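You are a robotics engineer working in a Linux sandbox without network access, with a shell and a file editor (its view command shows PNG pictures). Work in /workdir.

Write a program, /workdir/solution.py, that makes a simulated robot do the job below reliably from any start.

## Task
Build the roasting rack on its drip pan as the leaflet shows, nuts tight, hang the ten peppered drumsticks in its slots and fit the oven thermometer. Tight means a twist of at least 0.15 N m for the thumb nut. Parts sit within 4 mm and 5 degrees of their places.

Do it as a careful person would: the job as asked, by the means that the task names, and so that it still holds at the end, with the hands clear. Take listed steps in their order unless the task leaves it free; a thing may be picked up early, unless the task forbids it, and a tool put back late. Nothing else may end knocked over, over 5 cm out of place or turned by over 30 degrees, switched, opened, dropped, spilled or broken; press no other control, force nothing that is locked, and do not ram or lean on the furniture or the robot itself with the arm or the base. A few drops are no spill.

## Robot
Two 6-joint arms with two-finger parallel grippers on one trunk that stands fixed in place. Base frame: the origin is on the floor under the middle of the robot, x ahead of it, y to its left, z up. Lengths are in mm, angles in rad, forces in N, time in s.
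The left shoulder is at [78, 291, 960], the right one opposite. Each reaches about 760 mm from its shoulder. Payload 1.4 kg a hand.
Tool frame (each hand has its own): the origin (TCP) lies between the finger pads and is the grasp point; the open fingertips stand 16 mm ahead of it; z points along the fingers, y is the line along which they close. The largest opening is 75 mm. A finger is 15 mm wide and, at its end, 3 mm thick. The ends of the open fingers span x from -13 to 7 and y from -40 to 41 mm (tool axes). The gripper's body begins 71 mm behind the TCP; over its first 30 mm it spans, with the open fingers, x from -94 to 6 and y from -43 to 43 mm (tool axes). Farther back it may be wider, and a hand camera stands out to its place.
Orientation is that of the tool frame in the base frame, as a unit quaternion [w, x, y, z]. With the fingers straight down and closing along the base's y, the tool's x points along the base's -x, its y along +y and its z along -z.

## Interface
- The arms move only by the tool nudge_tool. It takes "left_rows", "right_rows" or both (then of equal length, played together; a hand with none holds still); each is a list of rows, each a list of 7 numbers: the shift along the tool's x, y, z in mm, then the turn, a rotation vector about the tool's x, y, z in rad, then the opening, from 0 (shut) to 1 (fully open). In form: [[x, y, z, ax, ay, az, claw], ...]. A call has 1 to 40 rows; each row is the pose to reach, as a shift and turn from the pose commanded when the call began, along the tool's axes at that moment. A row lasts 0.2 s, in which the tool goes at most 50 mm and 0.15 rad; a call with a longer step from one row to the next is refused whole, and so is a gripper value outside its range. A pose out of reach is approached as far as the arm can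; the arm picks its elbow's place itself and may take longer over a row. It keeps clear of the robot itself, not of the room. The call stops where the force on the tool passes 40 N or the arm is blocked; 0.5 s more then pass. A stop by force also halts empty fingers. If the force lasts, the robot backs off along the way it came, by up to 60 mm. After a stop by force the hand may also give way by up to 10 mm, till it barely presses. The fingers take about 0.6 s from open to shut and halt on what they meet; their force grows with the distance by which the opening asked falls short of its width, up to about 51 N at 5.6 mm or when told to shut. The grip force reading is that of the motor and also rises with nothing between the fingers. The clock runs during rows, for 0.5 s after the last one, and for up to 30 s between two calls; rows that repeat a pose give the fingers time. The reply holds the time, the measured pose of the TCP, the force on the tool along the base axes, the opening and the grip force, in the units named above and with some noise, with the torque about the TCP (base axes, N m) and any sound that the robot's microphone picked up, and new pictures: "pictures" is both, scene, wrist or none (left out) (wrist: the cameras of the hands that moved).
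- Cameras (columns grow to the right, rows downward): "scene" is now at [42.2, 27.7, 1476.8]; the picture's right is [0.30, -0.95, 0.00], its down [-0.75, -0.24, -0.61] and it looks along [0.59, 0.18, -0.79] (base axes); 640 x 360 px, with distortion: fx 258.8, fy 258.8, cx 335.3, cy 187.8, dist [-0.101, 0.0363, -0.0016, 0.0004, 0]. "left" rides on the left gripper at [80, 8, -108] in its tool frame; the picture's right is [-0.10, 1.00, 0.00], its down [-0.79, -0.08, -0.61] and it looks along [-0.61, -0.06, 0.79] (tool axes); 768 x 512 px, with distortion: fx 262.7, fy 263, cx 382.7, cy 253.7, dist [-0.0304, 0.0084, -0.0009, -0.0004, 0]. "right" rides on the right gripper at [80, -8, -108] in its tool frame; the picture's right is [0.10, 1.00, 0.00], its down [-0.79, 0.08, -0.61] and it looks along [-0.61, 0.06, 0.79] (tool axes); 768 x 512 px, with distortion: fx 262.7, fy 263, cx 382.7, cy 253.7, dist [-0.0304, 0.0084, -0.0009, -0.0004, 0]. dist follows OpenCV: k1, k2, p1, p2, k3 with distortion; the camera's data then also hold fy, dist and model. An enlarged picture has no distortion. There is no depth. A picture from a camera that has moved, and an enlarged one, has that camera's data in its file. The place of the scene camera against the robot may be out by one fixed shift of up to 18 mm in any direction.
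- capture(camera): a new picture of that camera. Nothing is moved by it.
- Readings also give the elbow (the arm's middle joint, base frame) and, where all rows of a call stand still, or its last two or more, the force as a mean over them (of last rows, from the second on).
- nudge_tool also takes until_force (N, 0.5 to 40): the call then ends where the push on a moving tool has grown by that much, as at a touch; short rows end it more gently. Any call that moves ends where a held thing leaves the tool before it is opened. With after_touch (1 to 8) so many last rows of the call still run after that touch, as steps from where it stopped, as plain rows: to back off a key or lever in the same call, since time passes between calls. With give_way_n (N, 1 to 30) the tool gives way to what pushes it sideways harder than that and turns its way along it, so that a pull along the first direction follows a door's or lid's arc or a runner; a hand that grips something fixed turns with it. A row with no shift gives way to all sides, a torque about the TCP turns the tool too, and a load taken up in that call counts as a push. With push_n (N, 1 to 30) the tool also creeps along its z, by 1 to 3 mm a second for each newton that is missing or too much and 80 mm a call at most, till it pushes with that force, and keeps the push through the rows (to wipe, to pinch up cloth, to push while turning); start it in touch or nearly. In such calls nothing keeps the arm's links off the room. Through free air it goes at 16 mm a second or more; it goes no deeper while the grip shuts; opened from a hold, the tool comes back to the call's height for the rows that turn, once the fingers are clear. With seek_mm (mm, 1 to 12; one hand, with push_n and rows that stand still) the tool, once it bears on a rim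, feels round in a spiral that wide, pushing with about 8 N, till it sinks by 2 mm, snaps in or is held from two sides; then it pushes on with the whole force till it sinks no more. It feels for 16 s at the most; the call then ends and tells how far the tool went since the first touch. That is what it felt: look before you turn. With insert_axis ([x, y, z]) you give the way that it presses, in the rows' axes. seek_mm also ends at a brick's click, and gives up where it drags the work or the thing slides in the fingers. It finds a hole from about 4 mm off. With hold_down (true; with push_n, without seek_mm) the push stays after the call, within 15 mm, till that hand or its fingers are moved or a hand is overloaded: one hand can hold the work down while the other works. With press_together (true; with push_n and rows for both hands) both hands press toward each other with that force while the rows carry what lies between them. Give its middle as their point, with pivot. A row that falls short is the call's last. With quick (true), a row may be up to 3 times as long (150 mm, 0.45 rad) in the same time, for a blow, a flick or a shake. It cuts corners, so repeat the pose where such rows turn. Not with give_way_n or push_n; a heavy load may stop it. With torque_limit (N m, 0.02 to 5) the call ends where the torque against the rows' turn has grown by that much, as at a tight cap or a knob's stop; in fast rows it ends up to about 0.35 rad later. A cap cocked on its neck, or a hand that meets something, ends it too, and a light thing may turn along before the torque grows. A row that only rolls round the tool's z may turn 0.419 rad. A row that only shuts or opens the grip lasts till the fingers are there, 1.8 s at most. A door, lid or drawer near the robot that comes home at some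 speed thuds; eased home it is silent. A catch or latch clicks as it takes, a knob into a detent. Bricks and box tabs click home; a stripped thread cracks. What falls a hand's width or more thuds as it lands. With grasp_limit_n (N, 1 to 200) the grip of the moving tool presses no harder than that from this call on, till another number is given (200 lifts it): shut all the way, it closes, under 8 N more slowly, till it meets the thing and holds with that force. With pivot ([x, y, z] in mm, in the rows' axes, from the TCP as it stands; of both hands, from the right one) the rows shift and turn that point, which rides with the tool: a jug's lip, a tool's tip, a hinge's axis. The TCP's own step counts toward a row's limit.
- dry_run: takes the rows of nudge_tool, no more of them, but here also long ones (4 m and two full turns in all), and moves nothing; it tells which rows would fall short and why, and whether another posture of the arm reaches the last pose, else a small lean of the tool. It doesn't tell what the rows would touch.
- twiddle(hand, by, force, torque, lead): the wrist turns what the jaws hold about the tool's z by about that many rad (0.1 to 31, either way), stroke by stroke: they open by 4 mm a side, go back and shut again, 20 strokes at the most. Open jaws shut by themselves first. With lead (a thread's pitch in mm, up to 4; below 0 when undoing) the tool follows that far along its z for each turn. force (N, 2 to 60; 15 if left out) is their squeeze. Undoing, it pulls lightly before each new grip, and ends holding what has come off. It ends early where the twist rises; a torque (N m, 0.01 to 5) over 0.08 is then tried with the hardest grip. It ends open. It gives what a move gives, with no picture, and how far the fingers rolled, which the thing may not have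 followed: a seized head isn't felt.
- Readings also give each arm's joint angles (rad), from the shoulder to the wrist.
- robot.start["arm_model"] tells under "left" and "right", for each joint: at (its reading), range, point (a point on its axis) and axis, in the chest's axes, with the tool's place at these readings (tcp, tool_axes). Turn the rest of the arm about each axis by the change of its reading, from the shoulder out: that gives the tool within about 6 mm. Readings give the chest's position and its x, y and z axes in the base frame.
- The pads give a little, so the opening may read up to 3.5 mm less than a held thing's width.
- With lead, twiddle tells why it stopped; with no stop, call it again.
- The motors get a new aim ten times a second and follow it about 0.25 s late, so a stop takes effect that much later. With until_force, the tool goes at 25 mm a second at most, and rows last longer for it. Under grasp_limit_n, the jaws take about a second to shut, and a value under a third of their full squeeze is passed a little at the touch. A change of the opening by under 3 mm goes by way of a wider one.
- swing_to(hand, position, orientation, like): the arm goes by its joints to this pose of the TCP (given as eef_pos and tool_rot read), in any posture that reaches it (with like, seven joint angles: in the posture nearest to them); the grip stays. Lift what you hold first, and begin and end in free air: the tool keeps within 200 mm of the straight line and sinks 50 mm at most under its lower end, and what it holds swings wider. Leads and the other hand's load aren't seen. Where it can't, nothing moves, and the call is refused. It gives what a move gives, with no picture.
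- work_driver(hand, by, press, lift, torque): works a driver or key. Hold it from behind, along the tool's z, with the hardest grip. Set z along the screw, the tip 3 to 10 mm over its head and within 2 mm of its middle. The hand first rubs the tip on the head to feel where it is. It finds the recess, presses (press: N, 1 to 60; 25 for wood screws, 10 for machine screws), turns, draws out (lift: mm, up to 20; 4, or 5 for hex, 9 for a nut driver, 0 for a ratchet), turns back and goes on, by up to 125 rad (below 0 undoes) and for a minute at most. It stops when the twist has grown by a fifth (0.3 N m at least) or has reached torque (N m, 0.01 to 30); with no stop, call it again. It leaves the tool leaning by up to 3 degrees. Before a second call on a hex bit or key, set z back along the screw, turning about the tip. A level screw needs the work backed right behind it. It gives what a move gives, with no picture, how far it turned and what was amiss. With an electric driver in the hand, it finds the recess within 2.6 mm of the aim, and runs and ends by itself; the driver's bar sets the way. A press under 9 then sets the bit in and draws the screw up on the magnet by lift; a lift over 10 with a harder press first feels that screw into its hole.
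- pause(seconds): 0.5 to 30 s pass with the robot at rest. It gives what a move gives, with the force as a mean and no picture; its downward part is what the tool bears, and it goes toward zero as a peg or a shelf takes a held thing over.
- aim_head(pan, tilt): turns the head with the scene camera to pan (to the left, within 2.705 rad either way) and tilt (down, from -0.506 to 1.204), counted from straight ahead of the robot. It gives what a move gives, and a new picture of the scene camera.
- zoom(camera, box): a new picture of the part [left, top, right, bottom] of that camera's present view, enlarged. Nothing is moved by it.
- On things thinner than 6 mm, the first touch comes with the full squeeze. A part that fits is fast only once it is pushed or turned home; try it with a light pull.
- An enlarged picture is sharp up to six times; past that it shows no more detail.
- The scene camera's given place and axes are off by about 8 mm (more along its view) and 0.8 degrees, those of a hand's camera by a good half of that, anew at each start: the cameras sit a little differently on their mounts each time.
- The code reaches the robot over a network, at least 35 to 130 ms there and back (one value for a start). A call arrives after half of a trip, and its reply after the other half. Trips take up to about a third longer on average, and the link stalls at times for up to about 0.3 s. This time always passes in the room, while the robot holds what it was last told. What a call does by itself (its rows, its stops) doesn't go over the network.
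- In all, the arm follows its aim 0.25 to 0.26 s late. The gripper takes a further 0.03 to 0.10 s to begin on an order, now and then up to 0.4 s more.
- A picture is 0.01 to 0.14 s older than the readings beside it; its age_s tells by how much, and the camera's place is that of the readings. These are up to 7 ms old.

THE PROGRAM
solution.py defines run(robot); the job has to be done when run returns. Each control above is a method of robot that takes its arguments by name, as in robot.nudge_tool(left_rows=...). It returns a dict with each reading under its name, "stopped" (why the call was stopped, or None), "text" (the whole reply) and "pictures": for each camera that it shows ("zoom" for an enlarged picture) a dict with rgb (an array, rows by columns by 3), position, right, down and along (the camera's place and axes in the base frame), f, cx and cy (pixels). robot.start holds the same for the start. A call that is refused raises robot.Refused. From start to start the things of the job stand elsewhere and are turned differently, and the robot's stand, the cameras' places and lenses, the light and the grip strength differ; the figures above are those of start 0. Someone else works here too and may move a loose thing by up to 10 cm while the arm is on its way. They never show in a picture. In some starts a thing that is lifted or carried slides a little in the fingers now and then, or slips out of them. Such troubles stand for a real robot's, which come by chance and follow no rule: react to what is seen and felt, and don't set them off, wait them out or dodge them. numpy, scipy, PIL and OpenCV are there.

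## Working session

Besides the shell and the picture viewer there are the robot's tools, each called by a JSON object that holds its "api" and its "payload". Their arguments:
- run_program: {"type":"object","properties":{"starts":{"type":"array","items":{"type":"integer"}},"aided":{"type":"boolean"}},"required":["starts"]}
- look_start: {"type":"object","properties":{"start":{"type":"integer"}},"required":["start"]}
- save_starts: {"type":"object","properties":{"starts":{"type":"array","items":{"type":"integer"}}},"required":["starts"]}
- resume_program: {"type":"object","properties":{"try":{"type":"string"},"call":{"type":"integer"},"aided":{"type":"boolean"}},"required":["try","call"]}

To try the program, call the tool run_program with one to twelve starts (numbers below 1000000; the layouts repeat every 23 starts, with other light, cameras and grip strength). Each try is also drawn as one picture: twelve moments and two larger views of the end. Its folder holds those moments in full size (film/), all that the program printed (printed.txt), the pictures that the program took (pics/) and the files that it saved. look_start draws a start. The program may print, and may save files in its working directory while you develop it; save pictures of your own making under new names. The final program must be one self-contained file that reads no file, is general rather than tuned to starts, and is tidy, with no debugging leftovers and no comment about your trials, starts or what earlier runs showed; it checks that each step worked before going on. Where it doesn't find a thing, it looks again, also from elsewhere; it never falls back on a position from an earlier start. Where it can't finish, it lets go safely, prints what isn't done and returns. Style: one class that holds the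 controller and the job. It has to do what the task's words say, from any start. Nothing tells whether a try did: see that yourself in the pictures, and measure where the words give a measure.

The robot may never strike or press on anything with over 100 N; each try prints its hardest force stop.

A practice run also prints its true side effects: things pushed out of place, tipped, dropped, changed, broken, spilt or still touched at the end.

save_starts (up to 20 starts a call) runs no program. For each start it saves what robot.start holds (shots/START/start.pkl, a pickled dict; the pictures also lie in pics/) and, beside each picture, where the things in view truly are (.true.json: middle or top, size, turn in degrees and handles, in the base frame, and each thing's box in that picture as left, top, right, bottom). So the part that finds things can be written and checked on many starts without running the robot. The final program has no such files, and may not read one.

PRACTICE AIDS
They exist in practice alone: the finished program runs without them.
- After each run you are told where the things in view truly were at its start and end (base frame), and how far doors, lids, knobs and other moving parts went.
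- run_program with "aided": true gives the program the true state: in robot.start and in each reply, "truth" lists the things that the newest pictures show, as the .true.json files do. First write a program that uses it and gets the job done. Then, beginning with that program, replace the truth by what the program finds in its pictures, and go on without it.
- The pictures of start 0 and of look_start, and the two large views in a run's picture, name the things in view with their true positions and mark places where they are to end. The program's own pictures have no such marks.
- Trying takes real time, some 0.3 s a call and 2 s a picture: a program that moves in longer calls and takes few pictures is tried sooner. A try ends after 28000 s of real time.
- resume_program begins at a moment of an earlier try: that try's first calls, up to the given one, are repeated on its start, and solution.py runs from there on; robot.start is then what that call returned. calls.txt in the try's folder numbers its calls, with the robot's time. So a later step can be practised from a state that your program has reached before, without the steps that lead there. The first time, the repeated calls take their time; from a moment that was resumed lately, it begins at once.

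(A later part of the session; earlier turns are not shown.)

```bash
cd /workdir/src; cat e_look.py
```

```text
    # Looking

    def landmarks(self, eye):
        """The edges of the kit that show from this place."""
        mat = rectangle_edges((0, 0, MAT_TOP), MAT_HALF, 14, 18)
        mat = edges_at(self.mat, mat[np.abs(mat[:, 1]) > 100])
        mat[faces(eye, mat), 2] = TABLE_TOP + 2
        rim = rectangle_edges((0, 0, PAN_RIM), PAN_HALF, 10, 12)
        sockets = [rectangle_edges((*corner, SOCKET_TOP), (10.5, 10.5), 5) for corner in CORNERS]
        fixed = np.vstack([mat[~over_pan(mat)], rim[~faces(eye, rim)]] + sockets)
        edges = [fixed[in_sight(eye, fixed[:, :3], self.boxes(skip=UNSEEN))]]
        for part in self.parts:
            if part.pose is not None and part.kind.landmark:
                outline = part_edges(part.kind, part.pose, eye, 4)[::part.kind.landmark]
                edges.append(outline[in_sight(eye, outline[:, :3], self.boxes(skip=UNSEEN + (part,)))])
        return np.vstack(edges)

    def covered(self, camera, view):
        """The view, with what the robot and its load hide of it masked out."""
        for hand, arm in self.arms.items():
            frames = self.shoulder(hand) @ np.array(link_frames(self.joints(hand)))
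            groups = ARM_BALLS + ((1, balls_along((0, 0, 0), (0, 0, 264), 45, 7)), (6, gripper_balls(hand, arm.width)))
            if camera == hand:
                groups = ((6, gripper_balls(hand, arm.width)[:-7]),)
                if arm.part is not None:
                    groups += ((6, part_balls(arm.part.kind, inverse(frames[6]) @ self.held(hand))),)
            for link, balls in groups if camera in (hand, "scene") else ():
                cover(view.mask, view, placed(frames[link], balls[:, :3]), balls[:, 3] + 4)
        return view

    def picture(self, hand):
        picture = self.call("capture", camera=hand)["pictures"][hand]
        self.arms[hand].read = camera_pose(picture) @ inverse(self.arms[hand].mount)
        return self.covered(hand, make_view(picture, self.camera(hand), self.gains[hand]))

    def balance(self, camera, views):
        """Takes the colour cast out of a camera's pictures, by the colour of the mat."""
        border = rectangle_edges((0, 0, MAT_TOP), np.subtract(MAT_HALF, 10), 6, 10)[:, :3]
        border = border[np.abs(border[:, 1]) > 110]
        colours = np.vstack([sample(view.soft, project(view, border))[in_view(view, project(view, border))] for view in views]) + 1
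        self.gains[camera] = self.gains[camera] * np.clip(MAT_COLOUR / np.median(colours / colours[:, 1:2], 0), 0.8, 1.25)

    def zoomed(self, camera, view, middle, half):
        size = np.array(view.image.shape[1::-1], float)
        middle = np.clip(middle, half, size - half)
        window = [int(v) for v in np.r_[middle - half, middle + half]]
        picture = self.call("zoom", camera=camera, box=window)["pictures"]["zoom"]
        return self.covered(camera, make_view(picture, view.pose, self.gains[camera]))

    def enlarged(self, camera, view, points, most=5.0):
        """An enlarged picture of these points, from a camera that has not moved since the view."""
        size = np.array(view.image.shape[1::-1], float)
        pixels = project(view, np.asarray(points, float))
        half = size / 2 * np.clip((np.ptp(pixels, axis=0) / size).max(), 1 / most, 0.9)
        return self.zoomed(camera, view, (pixels.min(0) + pixels.max(0)) / 2, half)

    def panorama(self, points):
        """A sharp picture of these points from the head, joined from enlarged ones."""
        view, times = self.survey(points), 3.6
        size = np.array(view.image.shape[1::-1], float)
        pixels = project(view, np.asarray(points, float))
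        low, high = np.maximum(pixels.min(0), 0), np.minimum(pixels.max(0), size)
        counts = np.ceil((high - low) * times / size * 1.05)
        focal, centre = view.focal * times, (view.centre - low) * times
        image = cv2.warpAffine(view.image, np.c_[times * np.eye(2), -low * times], tuple(int(v) for v in (high - low) * times))
        for tile in np.array(grid(*map(np.arange, counts))).T:
            part = self.zoomed("scene", view, low + (high - low) * (tile + 0.5) / counts, size / 2 / times)
            ratio = focal / part.focal
            cv2.warpAffine(part.image, np.c_[ratio * np.eye(2), centre - ratio * part.centre], image.shape[1::-1], image,
                           cv2.INTER_LINEAR, cv2.BORDER_TRANSPARENT)
        picture = {"rgb": image, "f": focal, "cx": centre[0] + 0.5, "cy": centre[1] + 0.5}
        return self.covered("scene", make_view(picture, view.pose, self.gains["scene"]))

    def learn_errors(self, hand, slopes, fit):
        """Takes over a fit of some quantities that depend on the arm's errors by these slopes."""
        arm = self.arms[hand]
        expected = slopes @ arm.covariance @ slopes.T
        gain = arm.covariance @ slopes.T @ np.linalg.inv(expected)
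        arm.errors = arm.errors + gain @ fit.values
        arm.covariance = arm.covariance - gain @ (expected - fit.covariance) @ gain.T

    def rough_matches(self, view, edges, spread):
        """A few changes of a camera's pose that put the edges about where the red of the mat ends."""
        best, edges = np.zeros((1, 6)), edges[::len(edges) // 200 + 1]
        for share, blur in ((1.2, 9), (0.45, 5), (0.2, 3), (0.1, 2)):
            changes = best[self.random.integers(len(best), size=4000)]
            changes = changes + share * self.random.multivariate_normal(np.zeros(6), spread, 4000)
            poses = frame(view.pose[:3, 3] + changes[:, :3], turn(changes[:, 3:]) @ view.pose[:3, :3])
            scores = edge_scores(view, edge_field(redness(view), blur), edges_at(view.pose @ inverse(poses), edges))
            best = changes[np.argsort(-scores)[:40]]
        return best[:12:3]

    def look(self, hand):
        """A picture from a hand, matched to the kit; the match corrects the model of the arm."""
        arm = self.arms[hand]
        view = self.picture(hand)
        joints = self.motor_joints(hand)
        if arm.seen_at is not None:
            kept = np.ones(len(arm.errors))
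            kept[PASSING] = np.exp(-0.05 - 2 * np.abs(joints - arm.seen_at).max())
            arm.errors = arm.errors * kept
            arm.covariance = arm.covariance * np.outer(kept, kept) + np.diag((1 - kept ** 2) * ERROR_PRIOR[1] ** 2)
        arm.seen_at = joints
        pose = view.pose = self.camera(hand)
        slopes = np.array([difference(self.camera(hand, arm.errors + 1e-4 * probe), pose) / 1e-4
                           for probe in np.eye(len(arm.errors))]).T
        spread = slopes @ arm.covariance @ slopes.T
        doubt = np.sqrt(np.trace(spread[3:, 3:]) + np.trace(spread[:3, :3]) / 250 ** 2)
        edges = thinned(view, self.landmarks(pose[:3, 3]))

        def attempt(covariance, start, reaches):
            return fit_edges([view], lambda change, _: edges_at(pose @ inverse(nudged(pose, change)), edges),
                             slopes @ covariance @ slopes.T, reaches, start)

        fit = attempt(arm.covariance, None, (5, 3, 2))
        if doubt > 1.0 * DEG:
            fits = [attempt(arm.covariance, start, (7, 5, 3, 2, 2)) for start in self.rough_matches(view, edges, spread)]
            fit = max([fit] + fits, key=lambda each: each.hits)
        elif fit.share < 0.72:
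            wider = arm.covariance.copy()
            wider[PASSING, PASSING] += np.diag(3 * ERROR_PRIOR[1, PASSING]) ** 2
            second = attempt(wider, None, (12, 8, 5, 3, 2))
            if second.hits > max(45, 1.15 * fit.hits) and second.share > 0.55:
                fit, arm.covariance = second, wider
        view.matched = fit.hits >= 35 and fit.share > 0.5
        doubtful = not view.matched or fit.share < 0.58 or np.linalg.norm(fit.values[:3]) > 8
        if doubtful and "unexplored" not in self.obstacles and self.survey(RACK).pushed:
            return self.look(hand)
        if view.matched:
            self.learn_errors(hand, slopes, fit)
            view.pose = self.camera(hand)
        return view

    def find_site(self):
        """Finds the mat with the pan on it, and the leaflet, with the head camera."""
        self.site, self.mat = frame((440, 30, 0)), np.eye(4)
        for pan, tilt in ((0, 1.0), (0.25, 0.95), (-0.25, 0.95)):
            picture = self.call("aim_head", pan=pan, tilt=tilt)["pictures"]["scene"]
            view = self.covered("scene", make_view(picture, inverse(self.site) @ camera_pose(picture), self.gains["scene"]))
            mat = level_search(view, redness(view), self.landmarks(view.pose[:3, 3])[::2],
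                               ((12, 3 * DEG, (14, 22, 5), 4), (4, DEG, (3, 3, 3), 2.5)))
            edges, level = self.landmarks(placed(inverse(mat), [view.pose[:3, 3]])[0]), mat @ frame((0, 0, MAT_TOP))
            fit = fit_edges([view], lambda change, _: edges_at(nudged(level, change) @ frame((0, 0, -MAT_TOP)), edges),
                            [20, 20, 12, 0.7 * DEG, 0.7 * DEG, 3 * DEG], (8, 5, 3, 2, 2))
            if fit.share > 0.5:
                mat = nudged(mat, fit.values * [1, 1, 0, 0, 0, 1])
                self.site, self.head_error = self.site @ mat, frame((0, 0, MAT_TOP)) @ inverse(nudged(level, fit.values)) @ mat
                view.pose = self.head_error @ inverse(mat) @ view.pose
                self.leaflet = find_leaflet(view)
                self.balance("scene", [view])
                return
        raise Trouble("the mat with the pan is not in sight")

    def place_room(self):
        """Records the obstacles other than the parts."""
        chest = frame(np.mean([self.shoulder(hand)[:3, 3] for hand in HANDS], 0), self.site[:3, :3].T)
        self.obstacles.update(robot=robot_boxes(chest), pan=pan_boxes(),
                              sockets=[block((*corner - 10.5, TABLE_TOP), (*corner + 10.5, SOCKET_TOP)) for corner in CORNERS],
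                              holders=[block((-12, -12, 0), (12, 12, 18), self.mat @ holder) for holder in HOLDERS],
                              leaflet=[block((-8, -216, -160), (305, 216, 8), self.mat @ self.leaflet)],
                              ground=[block((-240, -620, 600), (600, 620, TABLE_TOP - BRUSH), self.mat),
                                      block((*np.negative(MAT_HALF), 700), (*MAT_HALF, MAT_TOP - BRUSH), self.mat)])

    def face(self, points):
        """Turns the head to some points, and gives its view."""
        way = placed(self.site, [np.mean(points, 0)])[0] - HEAD
        picture = self.call("aim_head", pan=float(np.arctan2(way[1], way[0])),
                            tilt=float(min(1.2, np.arctan2(-way[2], np.hypot(*way[:2])))))["pictures"]["scene"]
        return self.covered("scene", make_view(picture, self.head_error @ inverse(self.site) @ camera_pose(picture), self.gains["scene"]))

    def survey(self, points):
        """The head's view of some points, matched to the kit; the match also tells whether the pan has been pushed."""
        view = self.face(points)
        pose, views = view.pose, [view, self.enlarged("scene", view, points)]
        landmarks = self.landmarks(pose[:3, 3])
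        shown = {id(each): thinned(each, landmarks) for each in views}

        def motion(change):
            return frame((*change[6:8], 0), spin(2, change[8]))

        def shape(change, each):
            edges = shown[id(each)]
            return edges_at(pose @ inverse(nudged(pose, change)), np.where(over_pan(edges)[:, None], edges_at(motion(change), edges), edges))

        head = [3, 3, 3, 0.3 * DEG, 0.3 * DEG, 0.3 * DEG]
        fit = fit_edges(views, shape, head + [2, 2, 0.7 * DEG], (5, 3, 2, 2))
        edges = shown[id(view)][over_pan(shown[id(view)])]
        if len(edges) > 20:
            rough = level_search(view, view.soft, edges, ((8, 3 * DEG, (13, 13, 4), 1.8), (2.5, DEG, (3, 3, 3), 1)))
            second = fit_edges(views, shape, head + [50, 50, 10 * DEG], (5, 3, 2, 2), np.r_[np.zeros(6), difference(rough, np.eye(4))[[0, 1, 5]]])
            fit = second if second.hits > 1.03 * fit.hits + 6 else fit
        way = np.linalg.norm(fit.values[6:] * [1, 1, 150])
        view.pushed = fit.hits >= 40 and way > 1.8
        if fit.hits >= 40:
            view.pose = inverse(motion(fit.values)) @ nudged(pose, fit.values)
            self.head_error = view.pose @ inverse(pose) @ self.head_error
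        if view.pushed:
            self.follow_pan(motion(fit.values))
            if way > 8:
                raise Trouble("the pan has been pushed")
        return view

    def follow_pan(self, motion):
        """Moves the site frame along with the pan; all that is not over the pan stays behind."""
        back = inverse(motion)
        self.site, self.mat, self.head_error = self.site @ motion, back @ self.mat, self.head_error @ motion
        for part in self.parts:
            if part.pose is not None and not over_pan(middle_of(part.kind, part.pose)):
                part.pose = back @ part.pose
        for arm in self.arms.values():
            arm.covariance[SHOULDER_SHIFT, SHOULDER_SHIFT] += np.diag([1.5, 1.5, 0]) ** 2
            if arm.part is not None and not over_pan(arm.source[:3, 3]):
                arm.source, arm.lifted = back @ arm.source, back @ arm.lifted
        self.place_room()

    def calibrate(self, hand):
        """Shows the kit to a hand's camera from several postures, then finds the fingers in its pictures."""
        arm, inward = self.arms[hand], MIRROR[hand]
        way = -self.shoulder(hand)[:2, 3]
        self.set_jaws(hand, FULL_OPENING)
        for attempt in range(3):
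            arm.errors, arm.covariance, views = ERROR_PRIOR[0].copy(), np.diag(ERROR_PRIOR[1] ** 2), []
            for aside, out, height, lean, roll, tilt in np.roll(VIEWPOINTS, attempt, 0):
                heading = np.arctan2(way[1], way[0]) - inward * aside * DEG
                origin = self.shoulder(hand)[:3, 3] * [1, 1, 0] + (out * np.cos(heading), out * np.sin(heading), height)
                pose = frame(origin, pointing(heading, lean * DEG) @ spin(0, inward * tilt * DEG) @ spin(2, -inward * roll * DEG))
                if self.strain(hand, pose[None, None], self.boxes(), FULL_OPENING, least=5)[0] < np.inf:
                    self.travel(hand, pose)
                    views.append(self.look(hand))
            if sum(view.matched for view in views) >= max(4, len(views) - 1) and self.find_fingers(hand, views):
                self.balance(hand, views)
                return
        raise Trouble("the %s hand's camera could not be matched to the kit" % hand)

    def find_fingers(self, hand, views):
        arm = self.arms[hand]
        mount, edges = nudged(arm.mount, arm.errors[MOUNT]), finger_edges(arm.width)
        views = [Record(**{**vars(view), "pose": mount, "mask": None}) for view in views]
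        shifts = np.array(grid(*[np.arange(-9, 9.1, 1.2)] * 3)).T
        start = shifts[np.argmax(sum(edge_scores(view, edge_field(view.soft, 1.5), edges_at(frame(-shifts), edges)) for view in views))]
        fit = fit_edges(views, lambda change, _: edges_at(mount @ inverse(nudged(mount, change)), edges),
                        arm.covariance[MOUNT, MOUNT], (3, 2, 2), np.r_[start, 0, 0, 0])
        if fit.share > 0.5:
            self.learn_errors(hand, np.eye(len(arm.errors))[MOUNT], fit)
        return fit.share > 0.5
```

```bash
cd /workdir/src; cat f_find.py
```

```text
    # Finding the parts

    def known(self, kind, fitted=False):
        return [part for part in self.parts if part.kind is kind and part.fitted == fitted and part.pose is not None]

    def missing(self, kind):
        return kind.count - sum(part.kind is kind for part in self.parts)

    def occupant(self, kind, goal, fitted=True):
        """The part of this kind that stands at a goal, if any."""
        return next((part for part in self.known(kind, fitted)
                     if part.pose[2, 2] > 0.9 and np.linalg.norm(part.pose[:3, 3] - goal[:3, 3]) < 26), None)

    def forget(self, parts):
        self.parts = [part for part in self.parts if not any(part is other for other in parts)]

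    def give_up(self, part):
        """Takes a part off the record, and keeps the head from finding it at that spot again for a while."""
        self.vain_spots.append((part.kind.name, middle_of(part.kind, part.pose)))
        self.forget([part])

    def ground(self, low, high, step=4.0):
        """Spots on whatever a part can lie on, between two corners."""
        x, y = grid(*(np.arange(low[k], high[k], step) for k in (0, 1)))
        on_pan, on_mat = np.c_[x, y], placed(inverse(self.mat), np.c_[x, y, 0 * x])[:, :2]
        under = [(np.abs(on_pan) < PAN_HALF).all(1), (np.abs(on_mat) < MAT_HALF).all(1), ((on_mat > TABLE[0]) & (on_mat < TABLE[1])).all(1)]
        spots = np.c_[x, y, np.select(under, [PAN_FLOOR, MAT_TOP, TABLE_TOP])]
        on_plate = spots[(np.abs(on_pan) < PLATE_HALF).all(1)] * [1, 1, 0] + PLATE_TOP * UP
        spots = np.vstack([spots[np.any(under, 0)]] + [on_plate for _ in self.known(PLATE, fitted=True)])
        return spots[distances(spots + 20 * UP, self.obstacles["leaflet"]) > 0]

    def unexplained(self, view, but):
        """The view with the edges of the pan and the leaflet, and the parts on record but for these, masked out."""
        walls = np.vstack([rectangle_edges((0, 0, z), np.subtract(PAN_HALF, inward), 4, 10)
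                           for z, inward in ((PAN_RIM, 1), (PAN_RIM - 8, 3), (PAN_FLOOR, 7), (MAT_TOP, 2))]
                          + [edges_at(self.mat @ self.leaflet, line_edges((0, -215, 0), (0, 215, 0), 100))])
        balls = np.vstack([np.c_[walls[:, :3], np.full(len(walls), 4.5)], np.c_[CORNERS, np.full((4, 2), (770, 18))]])
        balls = balls[in_sight(view.pose[:3, 3], balls[:, :3], self.plate_boxes())]
        for part in self.parts:
            if part.pose is not None and not any(part is other for other in but) and not (part.kind is PLATE and part.fitted):
                balls = np.vstack([balls, part_balls(part.kind, part.pose) + [0, 0, 0, 3 + 12 * (part.kind is PLATE)]])
        return Record(**{**vars(view), "mask": cover(view.mask.copy(), view, balls[:, :3], balls[:, 3])})

    def plate_boxes(self):
        return [each for plate in self.known(PLATE, fitted=True) for each in part_boxes(PLATE, plate.pose)]

    def sighted(self, view, kind, spots, most, but=()):
        """Poses of parts in a view that are neither on record, but for these, nor in each other's way."""
        others, found = self.boxes(skip=FIXTURES + tuple(but)), []
        spots = spots[in_sight(view.pose[:3, 3], spots + 12 * UP, self.plate_boxes())]

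        def candidates():
            if kind is LEG:
                yield from (standing_leg(view, holder, 0.18) for holder in self.mat @ HOLDERS)
                yield from (standing_leg(view, socket, 0.02) for socket in SOCKETS)
            rest = self.unexplained(view, but)
            for fit in search(rest, kind, spots, self.random, most):
                if fit.score > kind.distinct and fit.share > 0.55:
                    yield lying_leg(rest, fit.pose) if kind is LEG else fit.pose

        for pose in candidates():
            balls = None if pose is None else part_balls(kind, pose)
            if pose is not None and (distances(balls[:, :3], others) > 0.4 * balls[:, 3]).all():
                found, others = found + [pose], others + part_boxes(kind, pose)
                if len(found) == most:
                    break
        return found

    def take_stock(self, view, kind, spots):
        """Puts the missing parts of a kind that a view shows on record."""
        if self.missing(kind):
            self.parts += [part_at(kind, pose) for pose in self.sighted(view, kind, spots, self.missing(kind))]

    def overview(self, kinds):
        """Looks over the table with the head, for the missing parts of these kinds."""
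        self.park()
        corners = placed(self.mat, corners_of((*np.subtract(TABLE[0], 25), TABLE_TOP), (*TABLE[1], TABLE_TOP + 40)))
        view = self.panorama(corners)
        for kind in kinds:
            spots = self.ground(corners.min(0), corners.max(0))
            for name, spot in self.vain_spots:
                spots = spots[(np.linalg.norm(spots[:, :2] - spot[:2], axis=1) > (60 if kind is THERMOMETER else 20)) | (name != kind.name)]
            self.take_stock(view, kind, spots)

    def aim_hand(self, point, aside=0.0):
        """Brings a hand's camera to where it sees a point from about this far aside; returns that hand, if any."""
        turned_by, lean, distance = grid(np.arange(-90, 91, 15) * DEG, np.arange(-20, 50, 15) * DEG, (200, 260, 320))
        options = []
        for hand in HANDS:
            way = point - self.shoulder(hand)[:3, 3]
            eyes = self.arms[hand].mount[:3, 3] + distance[:, None] * np.array([-0.35, 0, 0.94])
            tools = frame(point, pointing(np.arctan2(way[1], way[0]) + turned_by, lean)) @ frame(-eyes)
            costs = self.strain(hand, tools[:, None], self.boxes(), FULL_OPENING, least=7.9)
            costs += 2 * np.abs(turned_by - aside) + np.abs(lean) + distance / 200 + np.linalg.norm(way) / 300
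            options.append((costs.min(), hand, tools[costs.argmin()]))
        cost, hand, tool = min(options, key=lambda option: option[0])
        if cost == np.inf:
            return None
        self.park(but=hand)
        self.arms[hand].opening = FULL_OPENING
        self.travel(hand, tool)
        return hand

    def find(self, kinds):
        """Looks for the missing parts of these kinds: with the head, then with the hands, till one of the first is found.

        The hands look where one was lost, behind the post, and then everywhere."""
        if any(self.missing(kind) for kind in kinds):
            self.overview(kinds)
        spots = [spot for name, spot in self.vain_spots if name == kinds[0].name][-3:]
        spots += [post.pose[:3, 3] + 35 * unit(post.pose[:3, 3] * [1, 1, 0] + self.site[:3, 3]) for post in self.known(POST)]
        for spot in spots + [np.array([x, y, MAT_TOP]) for y in (-430, -200, 0, 200, 430) for x in (150, -90)]:
            for aside in (0.8, -0.8):
                hand = not self.known(kinds[0]) and self.aim_hand(spot, aside)
                if hand:
                    view = self.look(hand)
                    for reach in (45, 170):
                        for kind in kinds:
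                            self.take_stock(view, kind, self.ground(spot - reach, spot + reach))
        if not self.known(kinds[0]):
            self.vain_spots = []

    def close_look(self, hand, part):
        """Finds a part again from the hand above it; False if it is not near its place on record."""
        view = self.look(hand)
        kind, middle, around = part.kind, middle_of(part.kind, part.pose), self.boxes(skip=UNSEEN + (part,))
        if kind is DRUMSTICK and part.pose[2, 2] > 0.7:
            fit = self.sight_fitted(part, hand, view)
            part.pose = fit.pose if fit.score > kind.plain else part.pose
            return True
        reach = 26 if kind is THERMOMETER else 14
        near = self.enlarged(hand, view, surroundings(kind, part.pose, reach))
        fits = [refit(near, kind, part.pose, resting_spread(kind), around, self.random)]
        if kind in (NUT, THERMOMETER):
            spots = self.ground(middle - reach, middle + reach, reach / 7)
            fits += search(near, kind, spots[np.abs(spots[:, 2] - middle[2]) < 45], self.random, 1)
        scores = pose_scores(near, edge_field(near.soft, near.scale), kind, np.array([fit.pose for fit in fits]), 2.5)
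        fit = fits[np.argmax(scores + [fit.share for fit in fits])]
        if kind is NUT or kind is THERMOMETER and fit.pose[2, 2] < -0.9:
            level = fit_part([near], kind, rested(kind, fit.pose), resting_spread(kind) * np.diag([1, 1, 4, 0.1, 0.1, 1]), around)
            fit = level if level.share > fit.share - 0.1 else fit
        # From very near, a drumstick's outline fits less well; that counts for little where it agrees with the record.
        agrees = kind is DRUMSTICK and np.linalg.norm(knuckle_of(fit.pose) - knuckle_of(part.pose)) < 8
        if fit.hits > 15 and fit.share > (0.66 if kind is NUT else 0.38 if agrees else 0.55):
            part.pose = shifted(fit.pose, max(0, TABLE_TOP + 1 - fit.pose[2, 3]) * (kind is THERMOMETER) * UP)
            return True
        for pose in self.sighted(view, kind, self.ground(middle - 130, middle + 130), 1, but=(part,)):
            part.pose = pose
            return False
        self.give_up(part)
        raise Trouble("a %s is no longer where it was" % kind.name)

    def sight_plate(self, hand, view):
        """Measures how the plate lies in a hand, from the head, which has not moved since the view. Gives the places of its holes."""
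        self.check_grip(hand)
        pose = self.held(hand)
        near = self.enlarged("scene", view, placed(pose, corners_of((-170, -85, 0), (170, 85, 0))))
        fit = refit(near, PLATE, pose, np.diag([3, 3, 2.5, 0.02, 0.02, 0.03]) ** 2, (), self.random)
        if fit.share > 0.5:
            self.arms[hand].hold = inverse(self.tool(hand)) @ fit.pose
        return placed(self.held(hand), HOLES * np.sign(pose[0, 0]))

    def sight_mouth(self, hand, view, place):
        """The held part's place, by where the hand's camera, which has not moved since the view, sees what it slips into or over."""
        kind = self.arms[hand].part.kind
        mouth = shifted(place, kind.depth * UP)
        edges = edges_at(mouth, kind.mouth(placed(inverse(mouth), [view.pose[:3, 3]])[0], 1.5))
        near = self.enlarged(hand, view, placed(mouth, corners_of((-22, -22, -22), (22, 22, 10))))
        shifts = np.array(grid(*[np.arange(-6, 6.1, 0.5)] * 2, [0])).T
        scores = edge_scores(near, edge_field(near.soft, near.scale), edges_at(frame(shifts), edges))
        fit = fit_edges([near], lambda shift, _: edges_at(frame(shift), edges), [2, 2, 1], (3, 2, 2),
                        shifts[np.argmax(scores - 0.002 * (shifts ** 2).sum(1))])
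        if fit.share > 0.5:
            return shifted(place, fit.values)
        self.survey(RACK)
        return place

    def check_hold(self, hand):
        """Measures how the part lies between the fingers; returns the view."""
        self.check_grip(hand)
        arm = self.arms[hand]
        kind, view = arm.part.kind, self.look(hand)
        camera, near = ("scene", self.survey(RACK)) if kind is THERMOMETER and end_on(kind, arm.hold) else (hand, view)
        tool, fingers = self.tool(hand), finger_boxes(arm.width)
        hold = inverse(tool) @ self.held(hand)
        if kind is not DRUMSTICK:
            near = self.enlarged(camera, near, surroundings(kind, tool @ hold, 22 if kind is LEG else 10))
        near = Record(**{**vars(near), "pose": inverse(tool) @ near.pose, "mask": None})
        # The part can slide along the pads, most of all downward, and turn about the point where they meet it.
        lever = middle_of(kind, hold) - [0, 0, 8]
        slopes = np.block([[np.eye(3), np.cross(np.eye(3), lever).T], [np.zeros((3, 3)), np.eye(3)]])
        spread = slopes @ np.diag([1.5, 0.7, 1.5, 0.012, 0.04, 0.02]) ** 2 @ slopes.T
        if kind is DRUMSTICK:
            arm.hold = fit_part([near], kind, swung(near, hold), spread, fingers).pose
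            return view
        fit = refit(near, kind, hold, spread, fingers, self.random)
        for slip in range(-6, 40 if kind is LEG else 10, 3) if fit.share < 0.85 and kind is not THERMOMETER else ():
            slipped = fit_part([near], kind, shifted(hold, -slip * tool[2, :3] * [1, 0, 1]), spread, fingers)
            fit = slipped if slipped.share > fit.share + 0.06 else fit
        if fit.share > 0.45:
            arm.hold = fit.pose
        if kind is LEG:
            arm.hold = fit_part([near], kind, traced_to_foot(near, arm.hold), spread / 9, fingers, (2, 2)).pose
        return view

    def sight_fitted(self, part, camera, view):
        """Fits a part that should be in its place, from a camera that has not moved since the view."""
        kind = part.kind
        near = self.enlarged(camera, view, surroundings(kind, part.pose, 12))
        return fit_in_place(near, kind, part.pose, self.boxes(skip=UNSEEN + (part,)), self.random)

    def rack_view(self):
        self.park()
        return self.survey(RACK)

    def confirm(self, part, goal):
        """Makes sure that a part is in its place; what the head's camera doubts, a hand's camera settles."""
        kind, tolerance = part.kind, part.kind.tolerance + part.allowance

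        def miss(fit):
            offset = (fit.pose[:3, 3] - goal[:3, 3]) * [1, 1, kind is not NUT]
            return np.linalg.norm(offset) if fit.score > kind.plain else np.inf

        fit = self.sight_fitted(part, "scene", self.rack_view())
        hand = miss(fit) > tolerance and self.aim_hand(placed(part.pose, [kind.holds.heights[0] * UP])[0])
        if hand:
            fit = min(fit, self.sight_fitted(part, hand, self.look(hand)), key=miss)
        if miss(fit) == np.inf:
            self.forget([part])
            raise Trouble("a %s is not in its place" % kind.name)
        if miss(fit) > tolerance:
            part.pose, part.fitted, part.allowance = fit.pose, False, part.allowance + 0.4
            raise Trouble("a %s sits %.1f mm off its place" % (kind.name, miss(fit)))
        return fit

    def reclaim(self, kind, goal):
        """Takes a missing part on record again if the head sees it in its place after all."""
        part = part_at(kind, goal, fitted=True)
        if self.sight_fitted(part, "scene", self.rack_view()).score > kind.plain:
            self.parts.append(part)
            self.confirm(part, goal)
```

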